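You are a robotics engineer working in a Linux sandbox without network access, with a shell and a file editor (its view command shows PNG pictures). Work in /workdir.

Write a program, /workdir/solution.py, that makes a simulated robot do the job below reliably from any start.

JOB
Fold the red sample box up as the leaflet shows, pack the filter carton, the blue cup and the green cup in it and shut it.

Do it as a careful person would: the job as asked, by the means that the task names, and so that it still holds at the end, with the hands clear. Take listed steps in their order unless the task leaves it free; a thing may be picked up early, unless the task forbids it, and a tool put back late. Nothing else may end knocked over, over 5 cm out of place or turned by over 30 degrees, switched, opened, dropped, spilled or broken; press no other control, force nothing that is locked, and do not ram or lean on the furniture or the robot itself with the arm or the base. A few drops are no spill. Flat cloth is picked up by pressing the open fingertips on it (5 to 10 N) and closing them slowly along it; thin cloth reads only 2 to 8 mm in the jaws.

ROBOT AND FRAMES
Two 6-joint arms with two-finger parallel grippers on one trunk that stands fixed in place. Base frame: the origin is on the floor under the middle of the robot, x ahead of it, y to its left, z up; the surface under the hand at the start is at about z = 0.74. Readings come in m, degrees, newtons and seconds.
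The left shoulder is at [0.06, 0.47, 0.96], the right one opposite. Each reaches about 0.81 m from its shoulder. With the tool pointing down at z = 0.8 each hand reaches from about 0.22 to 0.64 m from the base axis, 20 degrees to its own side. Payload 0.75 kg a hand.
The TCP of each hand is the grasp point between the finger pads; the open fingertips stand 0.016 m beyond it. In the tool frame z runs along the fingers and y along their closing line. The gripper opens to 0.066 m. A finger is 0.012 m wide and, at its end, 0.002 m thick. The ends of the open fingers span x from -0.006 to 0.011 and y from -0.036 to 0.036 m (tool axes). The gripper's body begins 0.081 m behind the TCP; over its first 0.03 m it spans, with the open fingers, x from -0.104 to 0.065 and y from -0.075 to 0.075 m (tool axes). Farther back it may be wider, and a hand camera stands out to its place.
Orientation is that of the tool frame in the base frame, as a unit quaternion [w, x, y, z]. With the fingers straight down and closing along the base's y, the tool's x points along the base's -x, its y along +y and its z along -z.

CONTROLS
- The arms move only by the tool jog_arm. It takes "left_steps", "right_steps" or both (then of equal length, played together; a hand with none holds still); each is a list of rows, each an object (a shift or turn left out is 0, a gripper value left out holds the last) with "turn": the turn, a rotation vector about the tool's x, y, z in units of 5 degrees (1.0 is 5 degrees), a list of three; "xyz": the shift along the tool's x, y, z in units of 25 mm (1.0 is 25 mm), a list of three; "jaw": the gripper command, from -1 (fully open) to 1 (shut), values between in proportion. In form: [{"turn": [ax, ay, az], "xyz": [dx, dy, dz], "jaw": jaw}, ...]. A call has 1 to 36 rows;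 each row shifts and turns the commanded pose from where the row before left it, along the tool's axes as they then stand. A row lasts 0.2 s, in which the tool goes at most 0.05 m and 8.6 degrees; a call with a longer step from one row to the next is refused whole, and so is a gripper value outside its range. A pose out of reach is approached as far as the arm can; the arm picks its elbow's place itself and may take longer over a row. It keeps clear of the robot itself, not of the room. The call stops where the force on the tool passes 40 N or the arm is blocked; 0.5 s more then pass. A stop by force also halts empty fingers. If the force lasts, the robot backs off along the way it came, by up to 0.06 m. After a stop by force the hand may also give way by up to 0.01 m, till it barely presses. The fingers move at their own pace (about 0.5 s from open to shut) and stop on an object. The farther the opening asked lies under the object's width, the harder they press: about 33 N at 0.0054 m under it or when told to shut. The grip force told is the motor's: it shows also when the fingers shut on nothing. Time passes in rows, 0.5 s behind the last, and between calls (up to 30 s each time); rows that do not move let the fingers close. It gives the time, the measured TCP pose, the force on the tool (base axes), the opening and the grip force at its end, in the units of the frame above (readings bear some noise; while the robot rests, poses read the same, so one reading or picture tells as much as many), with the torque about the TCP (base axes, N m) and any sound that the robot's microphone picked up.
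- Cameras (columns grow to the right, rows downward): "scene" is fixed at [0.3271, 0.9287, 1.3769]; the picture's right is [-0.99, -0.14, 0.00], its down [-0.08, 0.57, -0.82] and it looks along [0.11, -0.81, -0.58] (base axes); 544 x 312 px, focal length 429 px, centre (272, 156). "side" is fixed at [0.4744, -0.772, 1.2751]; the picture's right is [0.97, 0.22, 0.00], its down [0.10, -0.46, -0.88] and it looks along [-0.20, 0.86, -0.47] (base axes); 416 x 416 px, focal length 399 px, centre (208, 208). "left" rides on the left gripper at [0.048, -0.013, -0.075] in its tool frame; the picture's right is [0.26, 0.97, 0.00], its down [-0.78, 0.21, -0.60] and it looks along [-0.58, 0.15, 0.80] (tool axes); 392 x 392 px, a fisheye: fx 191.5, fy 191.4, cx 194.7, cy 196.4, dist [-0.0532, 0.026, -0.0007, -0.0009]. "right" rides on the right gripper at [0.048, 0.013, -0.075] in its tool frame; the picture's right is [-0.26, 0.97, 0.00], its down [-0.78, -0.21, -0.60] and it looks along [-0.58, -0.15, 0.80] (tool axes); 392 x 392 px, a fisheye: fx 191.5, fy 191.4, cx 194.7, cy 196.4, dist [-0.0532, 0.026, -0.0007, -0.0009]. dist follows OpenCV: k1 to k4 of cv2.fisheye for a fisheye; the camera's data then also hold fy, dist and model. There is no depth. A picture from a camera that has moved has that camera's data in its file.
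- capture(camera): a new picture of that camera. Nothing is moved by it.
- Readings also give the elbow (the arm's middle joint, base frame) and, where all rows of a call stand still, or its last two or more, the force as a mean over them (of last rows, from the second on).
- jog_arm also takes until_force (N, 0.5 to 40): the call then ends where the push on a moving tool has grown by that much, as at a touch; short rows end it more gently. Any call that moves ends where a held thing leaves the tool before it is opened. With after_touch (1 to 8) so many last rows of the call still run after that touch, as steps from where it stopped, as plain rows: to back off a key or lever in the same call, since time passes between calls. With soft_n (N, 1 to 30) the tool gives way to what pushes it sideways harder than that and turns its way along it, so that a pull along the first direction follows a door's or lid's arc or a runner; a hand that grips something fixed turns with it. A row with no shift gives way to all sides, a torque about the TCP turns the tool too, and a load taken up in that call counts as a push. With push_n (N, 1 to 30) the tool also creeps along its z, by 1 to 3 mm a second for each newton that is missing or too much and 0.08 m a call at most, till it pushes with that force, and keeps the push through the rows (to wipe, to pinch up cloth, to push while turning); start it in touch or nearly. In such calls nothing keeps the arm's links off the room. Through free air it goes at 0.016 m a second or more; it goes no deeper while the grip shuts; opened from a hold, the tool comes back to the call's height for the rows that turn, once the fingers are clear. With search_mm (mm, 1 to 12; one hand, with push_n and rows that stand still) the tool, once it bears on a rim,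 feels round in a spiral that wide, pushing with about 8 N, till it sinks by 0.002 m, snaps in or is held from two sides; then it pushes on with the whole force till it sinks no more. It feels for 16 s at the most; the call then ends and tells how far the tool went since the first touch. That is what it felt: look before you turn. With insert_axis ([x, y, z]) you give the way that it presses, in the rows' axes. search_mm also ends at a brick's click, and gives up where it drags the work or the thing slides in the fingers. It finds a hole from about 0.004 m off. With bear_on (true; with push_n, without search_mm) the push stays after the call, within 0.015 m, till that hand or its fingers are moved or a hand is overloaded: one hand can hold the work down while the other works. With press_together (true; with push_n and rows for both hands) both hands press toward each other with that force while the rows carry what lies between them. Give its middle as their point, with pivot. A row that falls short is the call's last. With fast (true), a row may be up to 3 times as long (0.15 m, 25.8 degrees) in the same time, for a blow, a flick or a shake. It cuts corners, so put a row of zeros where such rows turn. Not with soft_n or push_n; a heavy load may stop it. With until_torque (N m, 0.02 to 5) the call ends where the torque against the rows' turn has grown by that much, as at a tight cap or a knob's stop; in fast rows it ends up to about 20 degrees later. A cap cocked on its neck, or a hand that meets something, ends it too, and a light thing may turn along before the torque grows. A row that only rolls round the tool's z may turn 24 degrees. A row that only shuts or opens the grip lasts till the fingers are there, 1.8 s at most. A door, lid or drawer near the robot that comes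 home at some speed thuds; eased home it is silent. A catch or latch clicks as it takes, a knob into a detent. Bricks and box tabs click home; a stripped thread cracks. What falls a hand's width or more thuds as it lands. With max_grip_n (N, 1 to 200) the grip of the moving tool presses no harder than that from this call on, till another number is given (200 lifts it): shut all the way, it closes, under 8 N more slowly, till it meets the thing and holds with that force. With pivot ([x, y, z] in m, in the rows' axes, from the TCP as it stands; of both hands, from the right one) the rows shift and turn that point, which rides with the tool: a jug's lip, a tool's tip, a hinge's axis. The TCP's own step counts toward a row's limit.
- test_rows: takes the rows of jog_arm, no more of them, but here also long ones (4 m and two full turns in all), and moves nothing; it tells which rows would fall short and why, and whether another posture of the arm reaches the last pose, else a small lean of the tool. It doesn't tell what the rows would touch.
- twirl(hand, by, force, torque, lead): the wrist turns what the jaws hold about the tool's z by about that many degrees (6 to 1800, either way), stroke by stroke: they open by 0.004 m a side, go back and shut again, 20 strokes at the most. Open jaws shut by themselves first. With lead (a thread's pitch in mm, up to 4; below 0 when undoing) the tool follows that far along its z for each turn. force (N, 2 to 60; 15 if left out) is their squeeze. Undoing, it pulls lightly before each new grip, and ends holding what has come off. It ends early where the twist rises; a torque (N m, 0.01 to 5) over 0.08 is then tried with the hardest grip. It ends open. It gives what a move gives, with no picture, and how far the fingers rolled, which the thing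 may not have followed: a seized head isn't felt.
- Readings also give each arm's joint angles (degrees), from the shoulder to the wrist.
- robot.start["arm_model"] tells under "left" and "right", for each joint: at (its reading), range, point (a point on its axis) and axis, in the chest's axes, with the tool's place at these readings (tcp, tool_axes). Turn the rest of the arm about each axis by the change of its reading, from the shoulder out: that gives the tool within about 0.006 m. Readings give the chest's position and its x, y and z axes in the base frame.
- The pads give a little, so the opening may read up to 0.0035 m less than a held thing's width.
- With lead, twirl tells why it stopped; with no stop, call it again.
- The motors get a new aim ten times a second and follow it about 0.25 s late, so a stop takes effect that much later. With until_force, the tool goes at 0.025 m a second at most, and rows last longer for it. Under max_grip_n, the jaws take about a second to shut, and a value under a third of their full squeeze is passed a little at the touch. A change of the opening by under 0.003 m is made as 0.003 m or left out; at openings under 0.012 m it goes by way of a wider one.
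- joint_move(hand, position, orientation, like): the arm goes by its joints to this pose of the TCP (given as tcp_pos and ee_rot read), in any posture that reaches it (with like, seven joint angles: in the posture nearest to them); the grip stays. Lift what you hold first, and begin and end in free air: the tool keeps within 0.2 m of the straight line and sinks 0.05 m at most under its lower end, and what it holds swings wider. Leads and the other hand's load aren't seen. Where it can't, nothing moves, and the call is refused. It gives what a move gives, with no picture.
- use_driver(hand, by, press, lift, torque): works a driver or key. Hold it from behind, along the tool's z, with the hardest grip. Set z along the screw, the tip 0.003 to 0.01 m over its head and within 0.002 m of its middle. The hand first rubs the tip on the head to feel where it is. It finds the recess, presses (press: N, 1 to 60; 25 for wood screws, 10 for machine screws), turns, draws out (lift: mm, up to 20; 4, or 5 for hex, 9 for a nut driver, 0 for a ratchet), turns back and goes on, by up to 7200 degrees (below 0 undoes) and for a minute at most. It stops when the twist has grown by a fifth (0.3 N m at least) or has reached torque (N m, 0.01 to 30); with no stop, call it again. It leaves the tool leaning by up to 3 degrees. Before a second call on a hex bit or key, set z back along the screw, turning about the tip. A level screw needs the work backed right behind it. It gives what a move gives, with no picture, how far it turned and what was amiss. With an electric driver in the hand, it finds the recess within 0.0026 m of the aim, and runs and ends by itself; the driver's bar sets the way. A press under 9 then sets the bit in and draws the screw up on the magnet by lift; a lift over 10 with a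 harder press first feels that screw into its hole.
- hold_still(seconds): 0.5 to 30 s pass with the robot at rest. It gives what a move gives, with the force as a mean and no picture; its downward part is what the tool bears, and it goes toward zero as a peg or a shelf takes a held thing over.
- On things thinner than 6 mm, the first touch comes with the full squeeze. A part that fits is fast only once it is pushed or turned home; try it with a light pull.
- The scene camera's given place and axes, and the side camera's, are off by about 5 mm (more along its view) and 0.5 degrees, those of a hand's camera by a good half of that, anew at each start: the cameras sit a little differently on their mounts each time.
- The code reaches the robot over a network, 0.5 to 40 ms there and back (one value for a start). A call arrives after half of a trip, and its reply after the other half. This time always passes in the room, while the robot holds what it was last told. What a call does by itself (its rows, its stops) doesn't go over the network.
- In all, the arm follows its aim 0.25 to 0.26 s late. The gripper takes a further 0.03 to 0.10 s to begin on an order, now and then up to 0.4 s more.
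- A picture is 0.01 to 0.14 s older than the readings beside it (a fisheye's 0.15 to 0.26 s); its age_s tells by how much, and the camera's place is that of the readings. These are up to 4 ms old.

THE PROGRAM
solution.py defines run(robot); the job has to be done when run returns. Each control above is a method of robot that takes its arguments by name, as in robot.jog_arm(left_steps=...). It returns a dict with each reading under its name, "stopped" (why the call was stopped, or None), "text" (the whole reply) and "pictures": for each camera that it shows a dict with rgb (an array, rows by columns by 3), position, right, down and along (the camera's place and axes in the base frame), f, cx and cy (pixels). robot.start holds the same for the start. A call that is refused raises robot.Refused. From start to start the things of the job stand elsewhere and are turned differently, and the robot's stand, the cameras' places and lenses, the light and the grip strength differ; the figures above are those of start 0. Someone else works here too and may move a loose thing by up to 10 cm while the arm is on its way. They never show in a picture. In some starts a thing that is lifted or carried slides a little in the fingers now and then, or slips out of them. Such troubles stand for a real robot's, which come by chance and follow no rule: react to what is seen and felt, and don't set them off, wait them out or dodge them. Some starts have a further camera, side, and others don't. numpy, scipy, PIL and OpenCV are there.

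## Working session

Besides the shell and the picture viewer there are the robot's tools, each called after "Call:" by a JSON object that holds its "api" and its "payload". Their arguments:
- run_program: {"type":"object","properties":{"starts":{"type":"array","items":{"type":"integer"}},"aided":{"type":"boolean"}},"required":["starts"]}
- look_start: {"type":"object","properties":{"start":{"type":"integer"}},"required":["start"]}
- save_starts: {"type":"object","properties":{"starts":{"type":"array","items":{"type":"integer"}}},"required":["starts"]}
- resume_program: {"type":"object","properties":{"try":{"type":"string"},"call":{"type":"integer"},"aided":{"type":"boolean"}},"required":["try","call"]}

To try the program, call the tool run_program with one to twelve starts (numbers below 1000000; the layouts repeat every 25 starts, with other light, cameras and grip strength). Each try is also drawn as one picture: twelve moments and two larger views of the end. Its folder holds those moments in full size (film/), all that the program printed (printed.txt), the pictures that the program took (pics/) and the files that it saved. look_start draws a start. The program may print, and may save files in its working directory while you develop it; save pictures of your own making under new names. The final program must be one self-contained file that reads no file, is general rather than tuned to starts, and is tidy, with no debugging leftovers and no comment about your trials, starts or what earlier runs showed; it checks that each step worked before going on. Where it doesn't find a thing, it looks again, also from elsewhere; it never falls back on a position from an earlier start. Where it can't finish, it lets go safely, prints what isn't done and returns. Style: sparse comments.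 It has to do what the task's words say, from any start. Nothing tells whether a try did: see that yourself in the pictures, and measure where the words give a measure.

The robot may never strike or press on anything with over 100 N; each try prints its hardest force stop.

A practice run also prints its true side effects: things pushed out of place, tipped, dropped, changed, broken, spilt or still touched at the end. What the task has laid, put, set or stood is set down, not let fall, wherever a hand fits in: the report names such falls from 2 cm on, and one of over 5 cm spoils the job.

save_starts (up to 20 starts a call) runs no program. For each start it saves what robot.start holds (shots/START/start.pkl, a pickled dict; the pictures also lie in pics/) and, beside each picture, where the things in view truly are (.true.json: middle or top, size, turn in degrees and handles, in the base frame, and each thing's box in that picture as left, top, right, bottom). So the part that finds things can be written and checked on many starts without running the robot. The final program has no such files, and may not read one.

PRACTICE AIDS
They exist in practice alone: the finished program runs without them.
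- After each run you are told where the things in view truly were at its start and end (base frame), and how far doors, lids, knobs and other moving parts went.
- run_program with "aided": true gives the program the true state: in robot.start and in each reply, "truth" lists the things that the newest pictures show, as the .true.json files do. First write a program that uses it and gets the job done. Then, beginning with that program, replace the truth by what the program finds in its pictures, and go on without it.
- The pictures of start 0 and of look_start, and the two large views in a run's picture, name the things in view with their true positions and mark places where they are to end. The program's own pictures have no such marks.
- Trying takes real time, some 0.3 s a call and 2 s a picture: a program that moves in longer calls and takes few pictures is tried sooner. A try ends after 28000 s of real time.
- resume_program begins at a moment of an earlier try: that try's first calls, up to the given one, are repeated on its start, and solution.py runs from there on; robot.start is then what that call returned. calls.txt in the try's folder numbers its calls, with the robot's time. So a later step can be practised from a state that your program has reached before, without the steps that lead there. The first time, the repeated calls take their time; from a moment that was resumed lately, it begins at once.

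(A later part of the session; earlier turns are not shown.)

```bash
cd /workdir; cat src/g_job.py
```

```text
# ---------------------------------------------------------------- ways of touching the box

LEANS = (-50, -75, -25, -100), (15, 25, 35, 45), (0, 90, -90)


def fingers(finger, gap):
    return np.vstack([finger_points(f, gap, 2) for f in ((finger,) if finger else (1, -1))])


def resting(point, R, finger=0, gap=0.0):
    """The way in which a fingertip stands on a level face at the point."""
    way = Way(point, R, tip(finger, gap), gap=gap)
    way.tcp[2] += point[2] - (way.tcp + fingers(finger, gap) @ R.T)[:, 2].min()
    return way


class Handling(Eyes):
    def turned(self, azimuth, tilt, roll=0, side=1):
        return tool(self.box.pose[2] + azimuth * side, tilt, roll * side)

    def against(self, name, angles, R, finger, gap, reach, slide=0.0, push=0.0):
        """The way in which a finger pushes on the outer face of a panel, or (push below 0) stays that far off it."""
        turn, shift = self.box.frames(angles)[name]
        point = self.box.point(name, reach, slide, -CARD / 2, angles)
        way = Way(point, R, tip(finger, gap), turn[:, 2] * max(push, 0), float(gap))
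        flat, outline = (way.tcp + fingers(finger, way.gap) @ R.T - shift) @ turn, PANELS[name][3]
        over = ((flat[:, :2] > outline.min(0)) & (flat[:, :2] < outline.max(0))).all(1)
        way.tcp -= turn[:, 2] * (flat[over, 2].max(initial=0) + max(-push, 0))
        return way

    def pinching(self, name, angles, reach, slide, lean, flip, above=0.0):
        """The way in which the jaws straddle a panel, pointing at its crease (lean 0) or along it (90)."""
        turn, way = self.box.frames(angles)[name][0], PANELS[name][2]
        c, s = cos_sin(lean)
        y, z = turn[:, 2] * flip, -turn @ (way * c + abs(np.cross(way, Z)) * s)
        return Way(self.box.point(name, reach, slide, above, angles), np.c_[np.cross(y, z), y, z], tip(0, 0))

    def wedge(self, back, lid, reach, turn, gap):
        """The way in which one fingertip bears on the lid while the jaws, turned off its plane, span the flap."""
        angles = {'back': back, 'lid': lid}
        outward, _, inward = self.box.frames(angles)['lid'][0].T
        c, s = cos_sin(turn)
        y = inward * c + outward * s
        z = rot(y * -15) @ (inward * s - outward * c)
        return Way(self.box.point('lid', reach, -30, -CARD / 2, angles), np.c_[np.cross(y, z), y, z],
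                   vec(4.5, -gap / 2, 16.2), gap=float(gap))

    def side_grip(self):
        return self.pinching(('side', -1), {('side', -1): max(self.box.angles['side', -1], 80)}, 28, 0, 0, -1)

    def front_grip(self):
        return self.pinching('front', {'front': 90}, 15, 50, 0, 1, 2.8)

    def pressing(self, arm, spots, beside=(), moves=(np.zeros(3),), leans=LEANS):
        """The way to press on one of the spots that leaves most room, also after these changes of the box's pose."""
        def plan(spot, azimuth, tilt, roll):
            R = tool(azimuth * arm.side, tilt, roll * arm.side)
            return [resting(Box(*self.box.pose + move).world(*spot), R) for move in moves]
        return plan(*self.choose(arm, plan, spots, *leans, beside=beside, clear=True))[0]

    def press(self, arm, way, force):
        arm.holding, self.holder = way, arm
        if way.point[2] < TABLE + 20:
            self.travel(arm, way.shifted(Z * 65))
            self.check()
        else:
            self.travel(arm, way.shifted(Z * 25))
        self.move({arm: [way.shifted(Z * 3)]}, 10)
        self.settle(arm, 1.5)
        self.move({arm: [way.shifted(0, -Z * force)]}, 3)

    def release(self, *arms, height=40):
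        ways = {arm: Way(*arm.pose(arm.aim)) for arm in arms}
        self.move({arm: [way, way.shifted(height * Z)] for arm, way in ways.items()}, 8)

    def clamp(self, arm, target, *unsure, depth=40, thick=1.8, gap=30.0):
        """Takes a panel between the jaws; target gives the way for the box as last seen."""
        for _ in range(3):
            before = target()
            before.gap = gap
            self.travel(arm, before.shifted(-depth * before.R[:, 2]))
            self.check(*unsure)
            way = target()
            if np.linalg.norm(way.tcp - before.tcp) < 15:
                break
        self.move({arm: [way.shifted((8 - depth) * way.R[:, 2]), way]}, 8)
        self.settle(arm)
        self.grip(arm, 0)
        self.say('clamped', arm)
        if abs(arm.width - thick) > 1.3:
            raise Failed('the jaws missed the card')

    def unclamp(self, arm, depth=40, lean=0):
        self.grip(arm, 24)
        p, R = arm.pose(arm.aim)
        self.move({arm: [Way(p - depth * R[:, 2], rot(self.box.R @ Y * lean) @ R)]})

    def slide(self, arm, grip, pose):
        """Slides the box to the pose by the wall in the jaws."""
        start, ways, self.holder = self.box.pose, [], arm
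        for t in np.linspace(0, 1, 6)[1:]:
            self.box.pose = start + (pose - start) * t
            ways.append(grip())
        self.move({arm: ways}, 8)
        middle = arm.middle
        self.settle(arm)
        self.move({arm: [ways[-1].shifted(0, -5 * Z)]})
        arm.middle = middle  # a miss against the box tells nothing about the joints' sag
        self.look()


# ---------------------------------------------------------------- the job

# Where the box is worked on: within both arms' reach, with the lid turned away from the leaflet.
FOR_SIDES, FOR_FRONT = vec(327, -124, -3), vec(376, -90, -30)
FOR_EARS = vec(327, -106, 0), vec(326, -100, -4), vec(326, -88, -8), vec(326, -78, -11)
FOR_BACK, FOR_FAR_WING, FOR_FLAP = vec(335, -40, -50), vec(305, -30, -78), vec(345, -40, -38)
FOR_PACKING, FOR_LID = vec(332, -12, -17), vec(390, -50, -40)
ASIDE = {'left': ((340, 300), (310, 340), (380, 310)), 'right': ((320, -490), (410, -510), (490, -520), (310, -560))}
UPRIGHT = 88.0  # a side that leans out lifts its ears into the way of the wall top
PLACES = {'filter carton': (12, 45), 'blue cup': (-10, -2), 'green cup': (11, -53)}
# front wall, its tool's azimuth and tilt, reach and slide on the inner wall
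RAISING = ((12, -90, 50, 26, 75), (25, -80, 45, 28, 72), (40, -60, 38, 30, 66), (55, -40, 30, 33, 58),
           (70, -20, 24, 36, 50), (80, 0, 20, 37, 44), (90, 0, 20, 37, 44))
# front wall, wall top, inner wall, tool's tilt, opening, reach, push
ROLLING = ((70, 2, 2, 20, 54, 40, 2), (90, 9, 8, 20, 60, 40, 6), (90, 22, 12, 26, 60, 40, 6),
           (86, 42, 14, 33, 60, 39, 5), (84, 62, 16, 33, 60, 39, 4), (80, 80, 18, 33, 60, 39, 4),
           (80, 88, 20, 28, 60, 40, 4), (84, 89, 26, 19, 54, 41, 4), (87, 90, 32, 10, 48, 42, 4),
           (90, 95, 42, 0, 43, 43, 3), (90, 95, 50, 0, 38, 43, 3), (90, 95, 58, 0, 33, 43, 3),
           (90, 95, 64, 0, 28, 43, 3))


class Job(Handling):
    def lies_at(self, pose, within):
        return (abs(self.box.pose - pose) < within).all()

    def drag_blank(self):
        change = FOR_SIDES - self.box.pose
        moves = [change * share for share in ((0, 0, 0), (0, 0.5, 0.5), (0.3, 1, 1), (1, 1, 1))]
        ways = {}
        for arm in self.arms:
            self.park(arm)
        for arm in self.arms:
            spots = [(x, y * arm.side, CARD)
                     for x, y in ((0, 110), (45, 110), (90, 110), (-45, 110), (135, 65), (0, 50), (-100, 55))]
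            spots = [spot for spot in spots if self.box.distance(self.box.world(spot)) < 1][:4]
            ways[arm] = self.pressing(arm, spots, list(ways.values()), moves)
            self.travel(arm, ways[arm].shifted(30 * Z))
        self.check()
        self.move({arm: [way.shifted(3 * Z), way.shifted(0, -9 * Z)] for arm, way in ways.items()}, 5)
        paths = {}
        for arm, way in ways.items():
            points = np.array([Box(*self.box.pose + move).world(self.box.local(way.point)) for move in moves])
            paths[arm] = [Way(b, way.R, way.at, 5 * unit(b - a) - 9 * Z) for a, b in zip(points, points[1:])]
        self.move(paths, 8)
        self.move({arm: [path[-1].shifted(path[-1].point - arm.where(path[-1].at), path[-1].push)]
                   for arm, path in paths.items()}, 4)
        self.box.pose = FOR_SIDES.copy()
        self.say('dragged', *self.arms)
        self.release(*self.arms, height=60)
        self.look()

    def hold_side(self, pose):
        self.park(self.left)
        self.clamp(self.right, self.side_grip, ('side', -1), gap=44.0)
        self.box.angles['side', -1] = UPRIGHT
        self.slide(self.right, self.side_grip, pose)

    def fetch(self, pose, within):
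        if not self.lies_at(pose, within):
            self.hold_side(pose)
            self.unclamp(self.right)

    def sweeping(self, arm, start):
        name, R = ('side', arm.side), self.turned(-90, 20, -90, arm.side)
        return [self.against(name, {name: a}, R, arm.side, 40, np.interp(a, (20, 60), (44, 40)), push=5)
                for a in (*np.linspace(start, 129, 8), 132, 135, 138, 141)]

    def prising(self, name, slide, flip):
        """Ways in which one fingertip stands just inside a crease, and the jaws span the flat panel and turn it up."""
        _, at, way, _ = PANELS[name]
        outward = self.box.R @ way
        level = np.c_[np.cross(outward * flip, -Z), outward * flip, -Z]
        foot = self.box.world(at + abs(np.cross(way, Z)) * slide - 4 * way + Z * CARD / 2)
        return [Way(foot, rot(np.cross(outward, Z) * turn) @ level, vec(5, -flip * 29, 16.2), gap=56.0)
                for turn in (-2.8, -2, -1, 1, 4, 8, 13, 22, 37)]

    def prise(self, name):
        """Lifts a side off the table by the friction of a finger on its cut edge."""
        arm = self.right
        option = self.choose(arm, lambda *o: self.prising(name, *o), (0, -25, 25), (1, -1))
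        self.park(self.left)
        self.travel(arm, self.prising(name, *option)[0].shifted(25 * Z))
        self.check()
        ways = self.prising(name, *option)
        self.move({arm: [ways[0].shifted(4 * Z)]}, 6)
        self.settle(arm)
        self.move({arm: [ways[0].shifted(0, -12 * Z)]}, 3)
        self.say('first', arm)
        force = np.clip(40 - arm.force[2], 14, 19)
        self.grip(arm, 0, 9)
        self.say('prising', arm)
        ways[0].gap = None
        self.move({arm: [ways[0].shifted(0, -force * Z)]})
        self.say('pressed', arm)
        self.grip(arm, 0, 17)
        self.say('spanned', arm)
        # A flat side lies against the very tip of the finger and would slip off in the last turn.
        for way, most in zip(ways[1:-1 if self.box.angles[name] < 5 else None], (19, 19, 19, 19, 19, 18, 16, 16)):
            way.gap = None
            self.move({arm: [way.shifted(0, -min(force, most) * Z)]})
            self.say('prising', arm)
            if arm.width < 40:
                break
        else:
            self.wait(6)
        self.move({arm: [way.shifted(0, -8 * Z)]})
        self.grip(arm, arm.width + 6, 17)
        self.move({arm: [way.shifted(4 * Z)]})
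        self.grip(arm, 62)
        self.move({arm: [way.shifted(-55 * way.R[:, 2])]})
        self.box.angles[name] = 20.0
        self.look(name)
        self.say('prised')

    def fold_side(self, arm):
        name, other = ('side', arm.side), self.other(arm)
        for least in (16, 14, 14, 12):
            if not self.lies_at(FOR_SIDES, (25, 35, 12)):
                self.drag_blank()
            if self.box.angles[name] < least:
                self.prise(name)
        if self.box.angles[name] < 9:
            raise Failed('the side slipped off the fingertip')
        self.park(arm)
        spots = [(0, y * other.side, CARD) for y in (24, 36, 48)]
        leans = (-80, -100, -55), (28, 35, 20), (-170, 45, -45, -90)
        self.press(other, self.pressing(other, spots, self.sweeping(arm, 20)[1::2], leans=leans), 15)
        self.travel(arm, self.sweeping(arm, max(self.box.angles[name], 19))[0].shifted(self.box.R @ Y * 18 * arm.side))
        self.check(name)
        if self.box.angles[name] < 11:
            raise Failed('the side is too low for a finger')
        ways = self.sweeping(arm, max(self.box.angles[name] - 3, 14))
        self.move({arm: ways[:-4]}, 5)
        for way in ways[-4:]:
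            if np.linalg.norm(arm.force) < 28:
                self.move({arm: [way]}, 5)
        self.say('over', arm)
        self.wait(10)
        self.move({arm: [self.against(name, {name: a}, ways[0].R, arm.side, ways[0].gap, reach, push=push)
                         for a, reach, push in ((120, 40, 0), (100, 40, 0), (80, 40, -8), (80, 80, -10))]}, 8)
        self.release(other, height=60)
        self.box.angles[name] = 79.0
        self.look(name)

    def ear_twisting(self, name, lean, flip):
        side = 'side', name[1]
        return [self.pinching(name, {name: a, side: UPRIGHT} if i else {}, 38, 3 * name[1], lean * name[1], flip)
                for i, a in enumerate(np.linspace(self.box.angles[name], 146, 9))]

    def fold_ear(self, name):
        arm, other = self.arms[::name[1]]
        self.fetch(max(FOR_EARS, key=lambda pose: min(13, self.room_distance(Box(*pose).world(RIM)).min())), (7, 8, 3))
        option = self.choose(arm, lambda *o: self.ear_twisting(name, *o)[::2], (105, 90, 75, 118), (1, -1))
        spots = [(x, y * other.side, CARD) for x, y in ((150, 75), (130, 75), (170, 60), (110, 40))]
        hold = self.pressing(other, spots, self.ear_twisting(name, *option)[::2])
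        self.park(arm)
        self.press(other, hold, 15)
        self.clamp(arm, lambda: self.ear_twisting(name, *option)[0], ('side', name[1]), name)
        ways = self.ear_twisting(name, *option)
        self.move({arm: ways[1:]})
        self.say('over', arm, other)
        self.wait(10)
        self.move({arm: ways[-2:-5:-1]})
        self.unclamp(arm)
        self.release(other, height=60)
        self.box.angles.update({name: 85.0, ('side', name[1]): 85.0})
        self.look(name, ('side', name[1]))

    def raising(self):
        return [self.against('inner', {'front': front, 'top': 3, 'inner': 3}, self.turned(azimuth, tilt, -90), 1, OPEN,
                             reach, slide, 3) for front, azimuth, tilt, reach, slide in RAISING]

    def rolling(self, stops=ROLLING):
        return [self.against('inner', {'front': front, 'top': top, 'inner': inner}, self.turned(0, tilt, -90), -1, gap,
                             reach, 44, push) for front, top, inner, tilt, gap, reach, push in stops]

    def hold_base(self):
        """The right hand holds the base down, clear of the left hand and of the inner wall's swing."""
        self.press(self.right, resting(self.box.world(13, -42, CARD), self.turned(129, 21, -55)), 17)

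    def under_front(self):
        return resting(self.box.world(-145, 74, 3), self.turned(-90, 50, -90), 1, OPEN)

    def raise_front(self):
        """The right hand tips the box, so that a left finger gets under the front wall and can push it up."""
        left, right, box = self.left, self.right, self.box
        self.hold_side(FOR_FRONT)
        outside = box.R @ Y * 30 + 3 * Z
        self.travel(left, self.under_front().shifted(outside + 20 * Z))
< truncated lines 303-397 >
...ll_in()
        self.rock()
        self.release(right, height=70)
        self.press_in()
        self.unclamp(left, 60)
        box.angles.update({'front': 90, 'top': 88, 'inner': 91, ('side', 1): 89, ('side', -1): 89,
                           ('front ear', 1): 90, ('front ear', -1): 90})
        self.park(right)
        self.look('front')
        if 'click' not in self.sounds:
            raise Failed('the tabs did not click')

    def hold_front(self, pose):
        if self.left.width > 12:
            self.clamp(self.left, self.front_grip, depth=55, thick=8.3)
        self.slide(self.left, self.front_grip, pose)

    def back_raising(self, lean, flip):
        ways = [self.pinching('flap', {'back': back}, 24, -45, lean, flip) for back in (0, 10, 20, 30, 45, 60, 75, 90)]
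        return self.pitched(ways)

    def pitched(self, ways):
        hinge = self.box.world(-65.5, 0, 0)
        return [way.swung(hinge, self.box.R @ Y * -pitch) for way, pitch in zip(ways, (16, 12, 6, 0, 0, 0, 0, 0))]

    def raise_back(self):
        """The left hand tips the box, so that the right can take the flap and swing the back wall up by it."""
        left, right = self.left, self.right
        self.hold_front(FOR_BACK)
        option = self.choose(right, self.back_raising, (-30, -45, -15), (1, -1), beside=[self.front_grip()])
        start = self.back_raising(*option)[0]
        start.gap = 56.0
        self.travel(right, start.shifted(-40 * start.R[:, 2]))
        self.look('back')
        ways, holds = self.back_raising(*option), self.pitched([Way(*left.pose(left.aim))] * 8)
        self.move({left: holds[:1]})
        self.move({right: ways[:1]}, 8)
        self.grip(right, 0)
        self.say('clamped', right)
        self.move({left: holds[1:], right: ways[1:]}, 10)
        self.say('up', right)
        self.wait(8)
        self.move({right: ways[-2:-4:-1]})
        self.unclamp(right)
        self.box.angles['back'] = 40.0
        self.look('back')

    def wing_twisting(self, side, lean, flip, back):
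        name, start = ('wing', side), self.box.angles['back']
        return [self.pinching(name, {name: a, 'back': start + (back - start) * min(a / 80, 1)}, 36, 30, lean, flip)
                for a in np.linspace(self.box.angles[name], 145, 9)]

    def fold_wing(self, side):
        name, right = ('wing', side), self.right
        self.park(right)
        self.hold_front(FOR_BACK if side < 0 else FOR_FAR_WING)
        option = self.choose(right, lambda *o: self.wing_twisting(side, *o), (60, 70), (1, -1), (55, 70, 88),
                             beside=[self.front_grip()])
        self.clamp(right, lambda: self.wing_twisting(side, *option)[0], 'back', name, gap=54.0)
        ways = self.wing_twisting(side, *option)
        self.move({right: ways[1:]})
        self.say('over', right)
        self.wait(12)
        self.move({right: ways[-2:-5:-1]})
        self.unclamp(right)
        self.box.angles[name] = 85.0
        self.look('back', name)

    def flap_twisting(self, lean, flip):
        back, lid, flap = (self.box.angles[name] for name in ('back', 'lid', 'flap'))
        return [self.pinching('flap', {'back': back + (30 - back) * t, 'lid': lid, 'flap': flap + (118 - flap) * t},
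                              24, -30, lean, flip) for t in np.linspace(0, 1, 7)]

    def fold_flap(self):
        right = self.right
        self.park(right)
        self.hold_front(FOR_FLAP)
        option = self.choose(right, self.flap_twisting, (-30, -45, -15), (1, -1), beside=[self.front_grip()])
        self.clamp(right, lambda: self.flap_twisting(*option)[0], 'back', 'flap', gap=54.0)
        ways = self.flap_twisting(*option)
        self.move({right: ways[1:]})
        self.say('over', right)
        self.wait(8)
        self.move({right: ways[-2:-4:-1]})
        self.unclamp(right)
        self.box.angles['flap'] = 65.0
        self.look('back', 'flap')

    def wedging(self):
        back, lid = self.box.angles['back'], self.box.angles['lid']
        start = self.wedge(back, lid, 100, 0, OPEN)
        off = start.R[:, 1] * -8
        return [start.shifted(off - 45 * start.R[:, 2]), start.shifted(off), start,
                self.wedge(max(back, 60), max(lid, 4), 102, 22, OPEN), self.wedge(78, max(lid, 7), 105, 44, 60)]

    def lid_pressing(self, lid, push, azimuth, tilt, roll, slide):
        return self.against('lid', {'back': 90, 'lid': lid}, self.turned(azimuth, tilt, roll), 0, 0, 80, slide, push)

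    def carry_lid(self):
        """The right hand squeezes flap and lid to a wedge and carries it over, the flap behind the front wall."""
        left, right, box = self.left, self.right, self.box
        self.park(right)
        self.hold_front(FOR_LID)
        self.travel(right, self.wedging()[0])
        self.check('back', 'flap')
        self.move({right: self.wedging()[1:]}, 6)
        lid = max(box.angles['lid'], 7)
        self.move({right: [self.wedge(78, lid, *stop) for stop in
                           ((105, 44, 44), (102, 38, 39), (99, 31, 34), (96, 24, 28), (93, 18, 22))]}, 1.5, 2)
        self.say('wedged', right)
        self.move({right: [self.wedge(88, max(lid, 16), 93, 18, 22)]}, 6)
        self.unclamp(left, 50, -14)
        box.angles.update(back=88, lid=max(lid, 16), flap=130)
        self.park(left)
        self.say('alone', right)
        self.move({right: [self.wedge(90, lid, 93, 18, 22) for lid in (30, 45, 60, 76)]}, 6)
        self.settle(right)
        self.say('down', right)
        box.angles.update(back=90, lid=76)

    def shut(self):
        """The left hand takes the lid over from the right and presses it home till its crease has settled."""
        left, right, box = self.left, self.right, self.box
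        wedge, self.items = [], {}
        if box.angles['back'] + box.angles['lid'] < 160:
            self.carry_lid()
            wedge = [Way(*right.pose(right.aim), gap=28.0)]
            wedge.append(wedge[0].shifted(-45 * wedge[0].R[:, 2]))
        option = self.choose(left, lambda *o: [self.lid_pressing(a, 0, *o) for a in (72, 90)],
                             (-70, -90, -110), (40, 30), (0, 90, -90), (50, 62), beside=wedge)
        self.travel(left, self.lid_pressing(box.angles['lid'], -30, *option))
        self.check('lid')
        self.move({left: [self.lid_pressing(box.angles['lid'], push, *option) for push in (0, 3)]}, 5)
        if wedge:
            self.grip(right, 28)
            self.move({right: wedge[1:]}, 5)
        self.say('let go', left)
        self.move({left: [self.lid_pressing(a, 2, *option) for a in (86, 91)]}, 3)
        self.settle(left)
        box.angles.update(lid=90, flap=90)
        self.park(right)
        self.wait(12)
        self.say('home', left)
        self.release(left)
        self.park(left)
        self.look('back', 'lid')

    def arm_for(self, name):
        return self.right if self.items[name].round else self.left

    def carrying(self, name, spot, heading, turn, tilt, lean):
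        """The ways over an item, round it, and with it set down on the spot."""
        arm, item = self.arm_for(name), self.items[name]
        facing = np.degrees(np.arctan2(*(item.pose[:2] - shoulder(arm.side)[:2])[::-1]))
        azimuth = turn + (facing if item.round else item.pose[2] + 180 * round((facing - item.pose[2]) / 180))
        up, R, width = 7 if item.round else 12 + abs(lean) / 4, rot(X * lean) @ tool(0, tilt), item.size[1]
        start = Way(item.place + Z * up, rz(azimuth) @ R, tip(0, 0), gap=min(width + 22, OPEN))
        end = Way(spot + Z * (up + 1), rz(heading) @ R, tip(0, 0), gap=width + (4 if item.round else 8 + abs(lean) / 3))
        return [start.shifted(-55 * start.R[:, 2]), start, end]

    def pick_up(self, name, spot, headings):
        """Grips an item in a way in which it can be set down on the spot, the tool facing one of the headings."""
        arm, item = self.arm_for(name), self.items[name]
        plan = functools.partial(self.carrying, name, spot)
        turns, leans = ((0, 30, -30, 60, -60, 90, -90), (0,)) if item.round else ((0, 180), (0, 12, -12, 22, -22))
        for _ in range(4):
            self.in_hand = name
            option = self.choose(arm, plan, headings, turns, (0, 15, -15, 30, -30, 42), leans, enough=15)
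            self.in_hand = None
            before = plan(*option)[0]
            self.travel(arm, before)
            self.look()
            above, start, end = plan(*option)
            if np.linalg.norm(above.tcp - before.tcp) < 12 and np.linalg.norm(rotvec(above.R @ before.R.T)) < 12:
                break
        if item.error > 4:
            item.pose = None
            raise Failed(f'the {name} is not under the hand')
        self.move({arm: [above.shifted(10 * start.R[:, 2]), start]}, 8)
        self.settle(arm)
        self.grip(arm, 0, 10)
        self.say('got', arm)
        if not -14 < arm.width - item.size[1] < 3 + abs(option[-1]) / 3:
            raise Failed(f'the jaws missed the {name}')
        arm.carrying, self.in_hand, start.gap = True, name, None
        return start, end

    def carry(self, name, start, end):
        """Carries the item in the jaws low over the table, till it hangs over the end."""
        arm, item = self.arm_for(name), self.items[name]
        path = np.linspace(start.point, end.point, 30)
        lift = LIFT if all(o.distance(path).min() > 55 for o in self.items.values() if o is not item) else 42
        self.move({arm: [start.shifted(lift * Z), end.shifted(lift * Z), end.shifted(LIFT * Z)]}, 14)
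        self.settle(arm)
        item.pose = np.r_[end.point[:2], item.pose[2] + rotvec(end.R @ start.R.T)[2]]

    def set_down(self, name, end, opening):
        arm, item = self.arm_for(name), self.items[name]
        self.move({arm: [end]}, 6, 1)
        self.say('down', arm)
        arm.carrying, self.in_hand, item.pose = False, None, None
        self.grip(arm, opening)
        self.move({arm: [end.shifted(-65 * end.R[:, 2])]})
        self.grip(arm, OPEN)
        self.look()

    def is_aside(self, name):
        item = self.items[name]
        if item.pose is None:
            return False
        x, y, _ = item.pose
        return y < max(-495, min(-450, -450 - (x - 400))) if item.round else y > 260 and x < 410

    def put_aside(self, name):
        arm, others = self.arm_for(name), [self.box] + [item for n, item in self.items.items() if n != name]
        spots = sorted(ASIDE[arm.name], key=lambda spot: -min(50, *(o.distance(vec(*spot, TABLE)) for o in others)))
        start, end = self.pick_up(name, vec(*spots[0], TABLE), np.array([0, -40, 40, -80, 80]) * arm.side)
        opening, end.gap = end.gap, None
        self.carry(name, start, end)
        self.set_down(name, end, opening)

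    def is_packed(self, name):
        item = self.items[name]
        return item.pose is not None and (abs(self.box.local(item.place)[:2]) < (45, 70)).all()

    def pack(self, name):
        arm, item, box = self.arm_for(name), self.items[name], self.box
        if self.left.width < 12 or not self.lies_at(FOR_PACKING, (25, 30, 15)):
            self.hold_front(FOR_PACKING)
            self.unclamp(self.left, 55)
        self.park(self.other(arm))
        self.look()
        (x, y), pose = PLACES[name], box.pose.copy()
        start, end = self.pick_up(name, box.world(x, y, CARD), pose[2] + (vec(90, -90) if item.round else vec(0, 180)))
        opening, end.gap = end.gap, None
        beside = end.shifted(box.world(10, 165 * arm.side, 0) - Box(*pose).world(x, y, CARD))
        self.carry(name, start, beside)
        self.look()
        if not self.lies_at(pose, (14, 14, 7)):
            raise Failed('the box has moved')
        # The item may sit off the middle of the jaws.
        turn = 0 if item.round else (box.pose[2] - item.pose[2] + 90) % 180 - 90
        end = beside.swung(item.place, Z * turn).shifted(box.world(x, y, CARD) - item.place)
        log('in hand', item.place - beside.point, turn, item.error)
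        self.move({arm: [beside.shifted(65 * Z), end.shifted(62 * Z), end.shifted(38 * Z)]}, 14)
        self.settle(arm)
        self.set_down(name, end, opening)

    def steps(self):
        """What is to be done, how to do it, how to tell that it is done, and the creases that it may change."""
        def beyond(name, angle):
            return lambda: self.box.angles[name] > angle
        call, hinges = functools.partial, ('back', 'lid', 'flap')
        for name in sorted(SIZES, key=lambda n: self.items[n].pose[1]):
            yield f'move the {name} aside', call(self.put_aside, name), call(self.is_aside, name), ()
        yield 'bring the blank within reach', self.drag_blank, call(self.lies_at, FOR_SIDES, (10, 14, 5)), ()
        for arm in self.arms:
            side = 'side', arm.side
            yield f'fold the {arm.name} side', call(self.fold_side, arm), beyond(side, 70), (side,)
        for ear in (('back ear', 1), ('front ear', 1), ('back ear', -1), ('front ear', -1)):
            yield f'fold the {ear[0]}s', call(self.fold_ear, ear), beyond(ear, 79), (ear, ('side', ear[1]))
        yield 'lock the front wall', self.fold_front, beyond('front', 80), ('front', 'top', 'inner')
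        yield 'raise the back wall', self.raise_back, beyond('back', 28), hinges
        for wing in (('wing', -1), ('wing', 1)):
            yield 'fold the wings', call(self.fold_wing, wing[1]), beyond(wing, 74), ('back', wing)
        yield 'fold the flap', self.fold_flap, beyond('flap', 50), hinges
        for name in [*SIZES] * 2:
            yield f'pack the {name}', call(self.pack, name), call(self.is_packed, name), ()
        yield 'shut the lid', self.shut, lambda: self.box.angles['back'] + self.box.angles['lid'] > 175, hinges

    def ensure(self, step, done, creases):
        """Does a step unless it is done; after trouble lets go, looks anew and tries again."""
        reason = 'the step does not hold'
        for attempt in range(ATTEMPTS + 1):
            try:
                if attempt:
                    self.let_go()
                    self.inspect(creases)
                if not done() and attempt < ATTEMPTS:
                    step()
                if done():
                    return
                log('NOT DONE')
            except (Failed, self.robot.Refused) as trouble:
                reason = trouble
                log('TROUBLE', trouble)
        raise Failed(reason)


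def run(robot):
    job, undone = Job(robot), ['find the blank and the things', 'fold, pack and shut the box']
    try:
        job.survey()
        steps = list(job.steps())
        while steps:
            undone = [step[0] for step in steps]
            job.ensure(*steps.pop(0)[1:])
    except (Failed, robot.Refused) as trouble:
        with contextlib.suppress(Failed, robot.Refused):
            job.let_go()
        print(f'Gave up ({trouble}). Not done:', '; '.join(dict.fromkeys(undone)))
    else:
        print('The box is folded, packed and shut.')
```

```bash
cd /workdir; sed -n 296,410p src/g_job.py
```

```text
    def raise_front(self):
        """The right hand tips the box, so that a left finger gets under the front wall and can push it up."""
        left, right, box = self.left, self.right, self.box
        self.hold_side(FOR_FRONT)
        outside = box.R @ Y * 30 + 3 * Z
        self.travel(left, self.under_front().shifted(outside + 20 * Z))
        self.look()
        level = Way(*right.pose(right.aim))
        self.move({left: [self.under_front().shifted(outside)],
                   right: [level.swung(box.world(272, 0, 0), box.R @ Y * 4.5)]}, 5)
        self.settle(left, 1.5)
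        self.move({left: [self.under_front()]}, 5)
        self.move({right: [level]}, 5)
        self.unclamp(right)
        self.say('under', left)
        self.hold_base()
        self.look()
        self.move({left: self.raising()}, 5)
        self.say('raised', left, right)
        self.wait(3)
        self.move({left: [self.against('inner', {'front': front}, self.turned(0, 20, -90), 1, OPEN, reach, 44, push)
                          for front, reach, push in ((70, 37, 0), (52, 40, -8), (52, 75, -8))]})
        box.angles['front'] = 52.0
        self.look('front')

    def unrolling(self, lean, flip):
        ways = [self.pinching('inner', {'front': front, 'top': 45 - front / 2, 'inner': 45 - front / 2}, 20, 8, lean, flip)
                for front in (10, 10, 30, 50, 70, 90, 90, 90)]
        inward, edge = self.box.R @ X, self.box.point('inner', 46, 8)
        ways[:1] = Way(edge - 18 * Z - 23 * inward, ways[0].R, tip(0, 0)), ways[0].shifted(-16 * inward)
        ways[-2:] = ways[-1].shifted(-25 * inward + 5 * Z), ways[-1].shifted(-25 * inward + 50 * Z)
        for way, gap in zip(ways, (OPEN, 40, 7, 7, 7, 7, 7, 56, 56)):
            way.gap = float(gap)
        return ways

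    def unroll(self):
        """Hooks a half-rolled wall by its edge, which would drag the ears in, and straightens it between the jaws."""
        left = self.left
        ways = self.unrolling(*self.choose(left, self.unrolling, (15, 25, 5), (1, -1), beside=[self.right.holding]))
        self.travel(left, ways[0].shifted(40 * Z))
        for way in ways[:-2]:
            self.move({left: [way]}, 6)
            self.say('unroll', left, self.right)
        self.wait(12)
        self.move({left: ways[-2:]}, 6)
        self.box.angles.update(front=52, top=22, inner=22)
        self.look('front', 'top', 'inner')

    def roll_in(self):
        """Rolls the inner wall over and pinches it to the front wall."""
        left, right, box = self.left, self.right, self.box
        front, top, inner = (box.angles[name] for name in ('front', 'top', 'inner'))
        stops = [(front, top, inner, 8, 50, 42, -7)]
        if top + inner > 25:
            # With the inner wall bent already, the other finger has to set the front wall upright.
            stops = [(front, top, inner, 30, 62, 42, -7), (max(front, 68), top, inner, 30, 58, 40, 2),
                     (84, top, inner, 30, 56, 40, 2)]
        ways = self.rolling(stops + [stop for stop in ROLLING if stop[1] + stop[2] > top + inner or top + inner < 25])
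        self.travel(left, ways[0].shifted(25 * Z))
        for way in ways:
            hold = 8 + 1.5 * np.linalg.norm(way.push)
            self.move({left: [way], right: [right.holding.shifted(0, -hold * Z - 0.7 * way.push * (1, 1, 0))]}, 4)
            self.say('roll', left, right)
        self.grip(left, 0)
        self.say('pinched', left, right)

    def rock(self):
        """Shears the pinched walls against each other, which drives the tabs down."""
        for tilt in (7, -2, 7, -2):
            way = Way(self.box.world(-65.6, 44, 9), self.turned(0, tilt, -90), tip(1, self.left.width), gap=0)
            self.move({self.left: [way]}, rest=2)
            self.say('rock', *self.arms)

    def press_in(self):
        """Presses on the wall top, the fingertips' broad side across it, while the pinch is eased and rocked."""
        left, right, box = self.left, self.right, self.box
        box.angles.update(front=90, top=70, inner=110)
        spots, across = [(-59.5, y, 54) for y in (-60, -70, -50)], ((-90 - box.pose[2],), (20, 14, 26), (90, -90))
        self.press(right, self.pressing(right, spots, [Way(*left.pose(left.aim), gap=14.0)], leans=across), 22)
        for _ in range(4):
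            self.say('pressed', left, right)
            self.grip(left, 14)
            self.say('eased', left, right)
            if 'click' in self.sounds:
                self.wait(8)
                break
            self.grip(left, 0)
            self.rock()
        self.release(right)

    def fold_front(self):
        left, right, box = self.left, self.right, self.box
        if box.angles['front'] < 43:
            self.raise_front()
        else:
            self.fetch(FOR_FRONT, (8, 15, 8))
            self.hold_base()
            if box.angles['top'] + box.angles['inner'] > 65:
                self.unroll()
        self.sounds = ''
        self.roll_in()
        self.rock()
        self.release(right, height=70)
        self.press_in()
        self.unclamp(left, 60)
        box.angles.update({'front': 90, 'top': 88, 'inner': 91, ('side', 1): 89, ('side', -1): 89,
                           ('front ear', 1): 90, ('front ear', -1): 90})
        self.park(right)
        self.look('front')
        if 'click' not in self.sounds:
            raise Failed('the tabs did not click')

    def hold_front(self, pose):
        if self.left.width > 12:
```

```bash
cd /workdir; cat src/e_robot.py
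```

```text
# ---------------------------------------------------------------- moving

PLATE = vec(-300, -700, 767), vec(186, 700, 843)
TALL = 270.0
ATTEMPTS = 5
ASTRAY = vec(0.9, 2.4, 1.7, 1.8, 1.5, 2.2)


class Stopped(Failed):
    pass


class Hands:
    """Both arms, what stands round them, and moves that keep clear of it."""

    def __init__(self, robot):
        self.robot, self.sounds = robot, ''
        self.left, self.right = self.arms = [Arm(name, robot.start) for name in SIGN]
        self.box, self.items = Box(380, -60, 0), {name: Item(name) for name in SIZES}
        self.obstacles, self.in_hand, self.holder = None, None, self.left
        self.lens = {name: Camera(picture) for name, picture in robot.start['pictures'].items()}
        self.fixed = {name: np.zeros(6) for name in self.lens if name not in SIGN}  # each fixed camera's correction

    def other(self, arm):
        return self.left if arm is self.right else self.right

    def take(self, reply):
        for arm in self.arms:
            arm.read(reply)
        self.sounds += str(reply.get('heard') or '')
        return reply

    def wait(self, seconds):
        self.take(self.robot.hold_still(seconds=seconds))

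    def picture(self, name):
        camera = Camera(self.robot.capture(camera=name)['pictures'][name])
        if name in SIGN:
            camera.p, camera.R = getattr(self, name).camera_pose()
        else:
            camera.move(self.fixed[name])
        return camera

    def pictures(self):
        self.wait(0.5)
        return [self.picture(name) for name in (*self.fixed, *SIGN)]

    def send(self, steps, rest=0, **options):
        """Plays each arm's steps (joints, opening, push, point pushed with), then rest rows that stand still."""
        steps = {arm: s + [s[-1]] * rest for arm, s in steps.items()}
        done, count, jolts = 0, len(next(iter(steps.values()))), 0
        for _ in range(30):
            rows = {arm.name + '_steps': [arm.row(*step) for step in s[done:done + 36]] for arm, s in steps.items()}
            reply = self.take(self.robot.jog_arm(**rows, **options))
            stopped = reply['stopped']
            if 'out of reach' in reply['text']:
                for arm in steps:
                    arm.restart()
                raise Stopped('a hand does not reach')
            if stopped:
                # A stop drops the commands of both arms. Card that snaps or gives way in the jaws causes one, too.
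                steps = {arm: steps.get(arm) or [(arm.aim, arm.gap, arm.push, arm.at)] * count for arm in self.arms}
                for arm in self.arms:
                    arm.restart()
                if 'left the tool' not in stopped:
                    arm, jolts = self.left if '(left hand)' in stopped else self.right, jolts + 1
                    log('JOLT', arm.name, np.linalg.norm(arm.pose()[0] - arm.pose(steps[arm][-1][0])[0]))
                    if jolts > 1 or np.linalg.norm(arm.pose()[0] - arm.pose(steps[arm][-1][0])[0]) > 6:
                        break
                if any(arm.carrying for arm in self.arms):
                    break
            done += max(int(re.search(r'row (\d+)', stopped + ' row 1')[1]) - 1, 0) if stopped else 36
            if done >= count:
                return
        raise Stopped(stopped)

    def move(self, paths, pace=12, rest=0):
        """Takes each arm straight through its list of ways, pace mm a row."""
        steps = {arm: [(arm.aim, arm.gap, arm.push)] for arm in paths}
        for ways in zip(*paths.values()):
            legs = [(arm, way, *arm.pose(steps[arm][-1][0]), *steps[arm][-1][1:3]) for arm, way in zip(paths, ways)]
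            n = max(max(1, np.linalg.norm(way.tcp - p) / pace, np.linalg.norm(rotvec(R.T @ way.R)) / 5,
                        np.linalg.norm(way.push - push) / 4) for _, way, p, R, _, push in legs)
            for t in np.linspace(0, 1, int(np.ceil(n)) + 1)[1:]:
                for arm, way, p, R, gap, push in legs:
                    turn, point = R @ rot(rotvec(R.T @ way.R) * t), p + R @ way.at
                    q = arm.joints(point + (way.point - point) * t - turn @ way.at, turn)
                    opening = gap if way.gap is None else gap + (way.gap - gap) * t
                    steps[arm].append((q, opening, push + (way.push - push) * t, way.at))
        self.send({arm: s[1:] for arm, s in steps.items()}, rest)

    def grip(self, arm, gap, force=200):
        self.send({arm: [(arm.aim, gap, arm.push, arm.at)]}, 2, max_grip_n=force)

    def settle(self, arm, within=1.0):
        for _ in range(4):
            if np.linalg.norm(arm.pose()[0] - arm.pose(arm.aim)[0]) < within:
                break
            arm.correct()
            self.send({arm: [(arm.aim, arm.gap)]}, 1)

    def room_distance(self, points):
        near = block_distance(points, *PLATE)
        beside = map_coordinates(self.obstacles, ((points - GROUND[0, 0])[..., :2] / CELL).T, order=1, mode='nearest')
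        near = np.minimum(near, np.maximum(beside.T, points[..., 2] - TABLE - TALL))
        for name, item in self.items.items():
            if name != self.in_hand:
                near = np.minimum(near, item.distance(points))
        return near

    def clearance(self, arm, q):
        points, other = arm.body(q), self.other(arm)
        return min(points[:, 2].min() - TABLE, self.room_distance(points).min(), self.box.distance(points).min(),
                   apart((*arm.pose(q), arm.gap), (*other.pose(other.aim), other.gap)))

    def travel(self, arm, way, rest=0):
        """Through free air to a way, by the joints and over whatever lies between."""
        if way.gap is not None and way.gap < arm.gap:
            arm.gap = way.gap
        ends = [arm.pose(arm.aim), (way.tcp, way.R)]
        home = unit((shoulder(arm.side) - way.tcp) * [1, 1, 0])
        best, route = -np.inf, None
        for shift in (0 * Z, 40 * Z, 80 * Z, 140 * Z, 80 * Z + 80 * home, 200 * Z + 60 * home):
            stops = [arm.aim, *(arm.joints(p + shift, R) for p, R in ends), arm.joints(*ends[1])]
            path = np.vstack([np.linspace(a, b, 2 + int(self.rows_between(arm, a, b)))[1:]
                              for a, b in zip(stops, stops[1:]) if abs(b - a).max() > 1e-3] or [stops[-1]])
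            room = np.array([self.clearance(arm, q) for q in [arm.aim, *path]])
            places = np.array([arm.pose(q)[0] for q in [arm.aim, *path]])
            need = np.minimum(*(room[end] + np.linalg.norm(places - places[end], axis=1) / 4 for end in (0, -1)))
            score = (room - np.minimum(need, 22)).min() - 5 * max(0, 15 - path[:, 2].min())
            if score > best:
                best, route = score, path
            if score > -2:
                break
        if best < -2: log('TIGHT', arm.name, best)
        steps = [(q, arm.gap) for q in route]
        if way.gap is not None and way.gap != arm.gap:
            steps += [(route[-1], way.gap)] * 3
        self.send({arm: steps}, rest)
        if (abs(arm.q - arm.aim) > ASTRAY).any():
            self.align(arm, arm.aim)
        elif way.tcp[2] < TABLE + 190:
            arm.learn()

    def align(self, arm, q):
        """Sets the arm's command anew: rows are relative, so one that fell short shifts all later ones."""
        p, R = forward(arm.side, q - arm.middle)
        self.take(self.robot.joint_move(hand=arm.name, position=(p / 1000).tolist(), like=arm.readings,
                                        orientation=np.roll(Rotation.from_matrix(R).as_quat(), 1).tolist()))
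        arm.restart()
        arm.sent, arm.aim = q - arm.middle, q

    @staticmethod
    def rows_between(arm, a, b):
        v = np.array([jacobian(arm.side, q) @ (b - a) for q in (a, (a + b) / 2, b)])
        return max(np.linalg.norm(v[:, :3], axis=1).max() / 30, np.linalg.norm(v[:, 3:], axis=1).max() / 6.5,
                   abs(b - a).max() / 7)

    def park(self, arm):
        self.travel(arm, Way(vec(290, 310 * arm.side, 950), tool(-70 * arm.side, 22), gap=OPEN))

    def let_go(self):
        """Takes the hands off whatever they touch, the one that holds the box last; an item in the jaws is set down."""
        for arm in self.arms:
            arm.restart()
        for arm in (self.other(self.holder), self.holder):
            p, R = arm.pose()
            if arm.carrying and arm.width > 25:
                with contextlib.suppress(Stopped):
                    self.move({arm: [Way(p + Z * (TABLE + 12 - arm.where(tip(0, 0))[2]), R)]}, 4)
            if arm.carrying:
                self.items[self.in_hand].pose, self.in_hand, arm.carrying = None, None, False
            self.grip(arm, min(max(arm.width + 12, 24), OPEN))
            p, R = arm.pose()
            self.move({arm: [Way(p - 45 * R[:, 2] + 10 * Z, R)]}, 8)
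            self.say('backed', arm)
            self.park(arm)
            self.align(arm, arm.aim)
            self.say('parked', arm)

    def rate(self, arm, ways, beside=(), clear=False, floor=-np.inf):
        """The least room that the ways leave to joint limits, surroundings, the other hand and (clear) the box."""
        joints = np.array([arm.joints(way.tcp, way.R) for way in ways])
        room = min(30, 2 * min(map(slack, joints)), 120 - abs(np.diff(joints, axis=0)).max(initial=0))
        for way in ways:
            if room > floor:
                gap = way.gap or 0.0
                points = way.tcp + hull(gap) @ way.R.T
                room = min(room, self.room_distance(points).min(), points[hull(gap)[:, 2] < -40, 2].min() - TABLE,
                           *(apart((way.tcp, way.R, gap), (w.tcp, w.R, w.gap or 0.0)) for w in beside))
                if clear and way is ways[0]:
                    edges = folded(self.box.stacked(), OWNER, EDGE)
                    edges = edges[edges[:, 2] > way.point[2] + 8]
                    room = min(room, 2 * self.box.distance(points[points[:, 2] > way.point[2] + 15]).min(),
                               2 * tool_distance((edges - way.tcp) @ way.R, gap).min(initial=30))
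        return room

    def choose(self, arm, plan, *options, beside=(), clear=False, enough=30):
        """Of the plan's options, each in order of preference, those that leave most room."""
        best, choice = -np.inf, None
        for index in sorted(itertools.product(*(range(len(o)) for o in options)), key=sum):
            values = [o[i] for o, i in zip(options, index)]
            if enough - sum(index) > best:
                room = min(enough, self.rate(arm, plan(*values), beside, clear, best + sum(index))) - sum(index)
                if room > best:
                    best, choice = room, values
        log('choice', arm.name, choice, best)
        return choice


# ---------------------------------------------------------------- looking

VIEWS = ((-50, 0, 0), (-75, 15, 70), (-50, 30, 110), (-30, 10, -40), (-85, 35, -90), (-85, 15, -130))


class Eyes(Hands):
    def view_of(self, arm, R, points, heights):
        """A clear pose, turned as R, from which the hand's camera sees most of the points."""
        camera = copy.copy(self.lens[arm.name])
        centre, best, choice = points.mean(0), -np.inf, None
        for dx, dy, z in itertools.product(range(-200, 121, 40), range(-80, 241, 40), heights):
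            way = Way(vec(centre[0] + dx, centre[1] + dy * arm.side, TABLE + z), R, gap=OPEN)
            camera.p, camera.R = way.tcp + R @ arm.mount[0], R @ arm.mount[1]
            pixels = camera.project(points)
            seen = camera.covers(pixels, 15) & ((pixels[:, 1] < 140) | (abs(pixels[:, 0] - 195) < 60))
            score = (seen * np.minimum(1, 230 / np.linalg.norm(points - camera.p, axis=1)) ** 2).mean()
            if (score > max(best, 0) and slack(arm.joints(way.tcp, R)) >= 0
                    and self.clearance(arm, arm.joints(way.tcp, R)) > 35):
                best, choice = score, way
        return choice

    def views(self, points, turns=VIEWS[:1], heights=(170, 210)):
        """Each hand's pictures of the points, with its joint readings."""
        shots = []
        for arm in self.arms:
            for azimuth, tilt, roll in turns:
                way = self.view_of(arm, tool(azimuth * arm.side, tilt, roll * arm.side), points, heights)
                if way:
                    self.travel(arm, way, rest=3)
                    shots.append((arm, arm.q, self.picture(arm.name)))
            self.park(arm)
        return shots

    def look(self, *unsure, span=120, guesses=({},), more=()):
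        """Updates the items, the box's pose and the unsure creases; returns how much the pose has changed."""
        cameras = [*more, *self.pictures()]
        for name, item in self.items.items():
            item.locate(cameras, self.in_hand == name)
        box, seen = self.box, follow([Sight(camera) for camera in cameras], self.box, unsure, span, guesses)
        if seen is None:
            raise Failed('the box is not to be seen')
        change, box.pose, box.angles = seen.pose - box.pose, seen.pose, seen.angles
        return np.linalg.norm(change * (1, 1, 2))

    def check(self, *unsure):
        """A last look before touching the box."""
        if self.look(*unsure, span=16) > 14:
            raise Failed('the box has moved')

    def seek(self, item):
        ring = np.c_[COMPASS.T * 120, np.full(24, TABLE)]
        for spot in (self.box.pose * (1, 1, 0), (430, -380, 0), (430, 240, 0)):
            if item.pose is None:
                item.locate([shot[2] for shot in self.views(ring + spot)])
        if item.pose is None:
            raise Failed(f'the {item.name} is not to be seen')

    def inspect(self, creases):
        """A thorough look from both sides, taking nothing for granted about the creases."""
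        guesses = [{}] + [dict.fromkeys(creases, angle) for angle in (0.0, 50.0, 89.0) if creases]
        with contextlib.suppress(Failed):
            self.look(*creases, guesses=guesses)
        shots = self.views(folded(self.box.stacked(), *FACES), VIEWS[:2])
        self.look(*creases, guesses=guesses, more=[shot[2] for shot in shots])
        for item in self.items.values():
            self.seek(item)

    def find_blank(self, cameras):
        self.box.pose = search_pose([Sight(camera) for camera in cameras], Box(380, -60, 0), vec(220, 280, 80))
        self.obstacles = map_obstacles(cameras, self.box, self.items.values())

    def calibrate(self, shots):
        """Fits the arms' errors and the blank's pose to the hands' pictures; tells whether they agree."""
        fingers = {}
        for arm in self.arms:
            cameras = [camera for a, _, camera in shots if a is arm]
            if len(cameras) < 3:
                return False
            move, firmness = arm.fit_fingers(cameras)
            fingers[arm] = move, weights(firmness, vec(0.4, 0.4, 0.4, 0.1, 0.1, 0.1))
        for search in (10, 3):
            views = []
            for arm, q, camera in shots:
                camera.p, camera.R = arm.camera_pose(q)
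                found = sight_blank(camera, self.box, search)
                if found:
                    camera.move(found[0])
                    views.append((arm, q, (self.box.local(camera.p), self.box.R.T @ camera.R),
                                  weights(found[1], vec(0.4, 0.4, 0.4, 0.08, 0.08, 0.08))))
            self.box.pose, misfits = fit_arms(self.arms, views, fingers, self.box.pose)
        log('cal', self.box.pose, misfits)
        return all(sum(view[0] is arm and misfit < 6 for view, misfit in zip(views, misfits)) >= 3 for arm in self.arms)

    def align_cameras(self, before, after):
        """Corrects the fixed cameras by the blank's outline; tells whether it lay still between their pictures."""
        rim, moves = self.box.world(RIM), {}
        for name, first, last in zip(self.fixed, before, after):
            found = [sight_blank(camera, self.box, 2, (1, 0.6)) for camera in (first, last)]
            if all(found):
                moves[name] = found[1][0]
                if abs(first.project(rim, found[0][0]) - last.project(rim, found[1][0])).mean() > 0.6:
                    return False
        log('fixed', *moves.items())
        if moves:
            self.fixed = moves
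        return bool(moves)

    def survey(self):
        """Finds the flat blank and measures the errors of the arms and the cameras against its outline."""
        self.find_blank(self.lens.values())
        for arm in self.arms:
            self.align(arm, arm.q)
        for _ in range(ATTEMPTS):
            try:
                for arm in self.arms:
                    arm.offsets = np.zeros(18)
                    self.park(arm)
                before = self.pictures()
                self.find_blank(before)
                shots = self.views(self.box.world(RIM), VIEWS, (110, 150))
                if self.calibrate(shots) and self.align_cameras(before, self.pictures()):
                    break
            except Stopped:
                self.let_go()
        else:
            raise Failed('the flat blank could not be measured')
        cameras = [shot[2] for shot in shots] + self.pictures()
        for item in self.items.values():
            item.locate(cameras)
        self.obstacles = map_obstacles(cameras, self.box, self.items.values())
        for item in self.items.values():
            self.seek(item)
```

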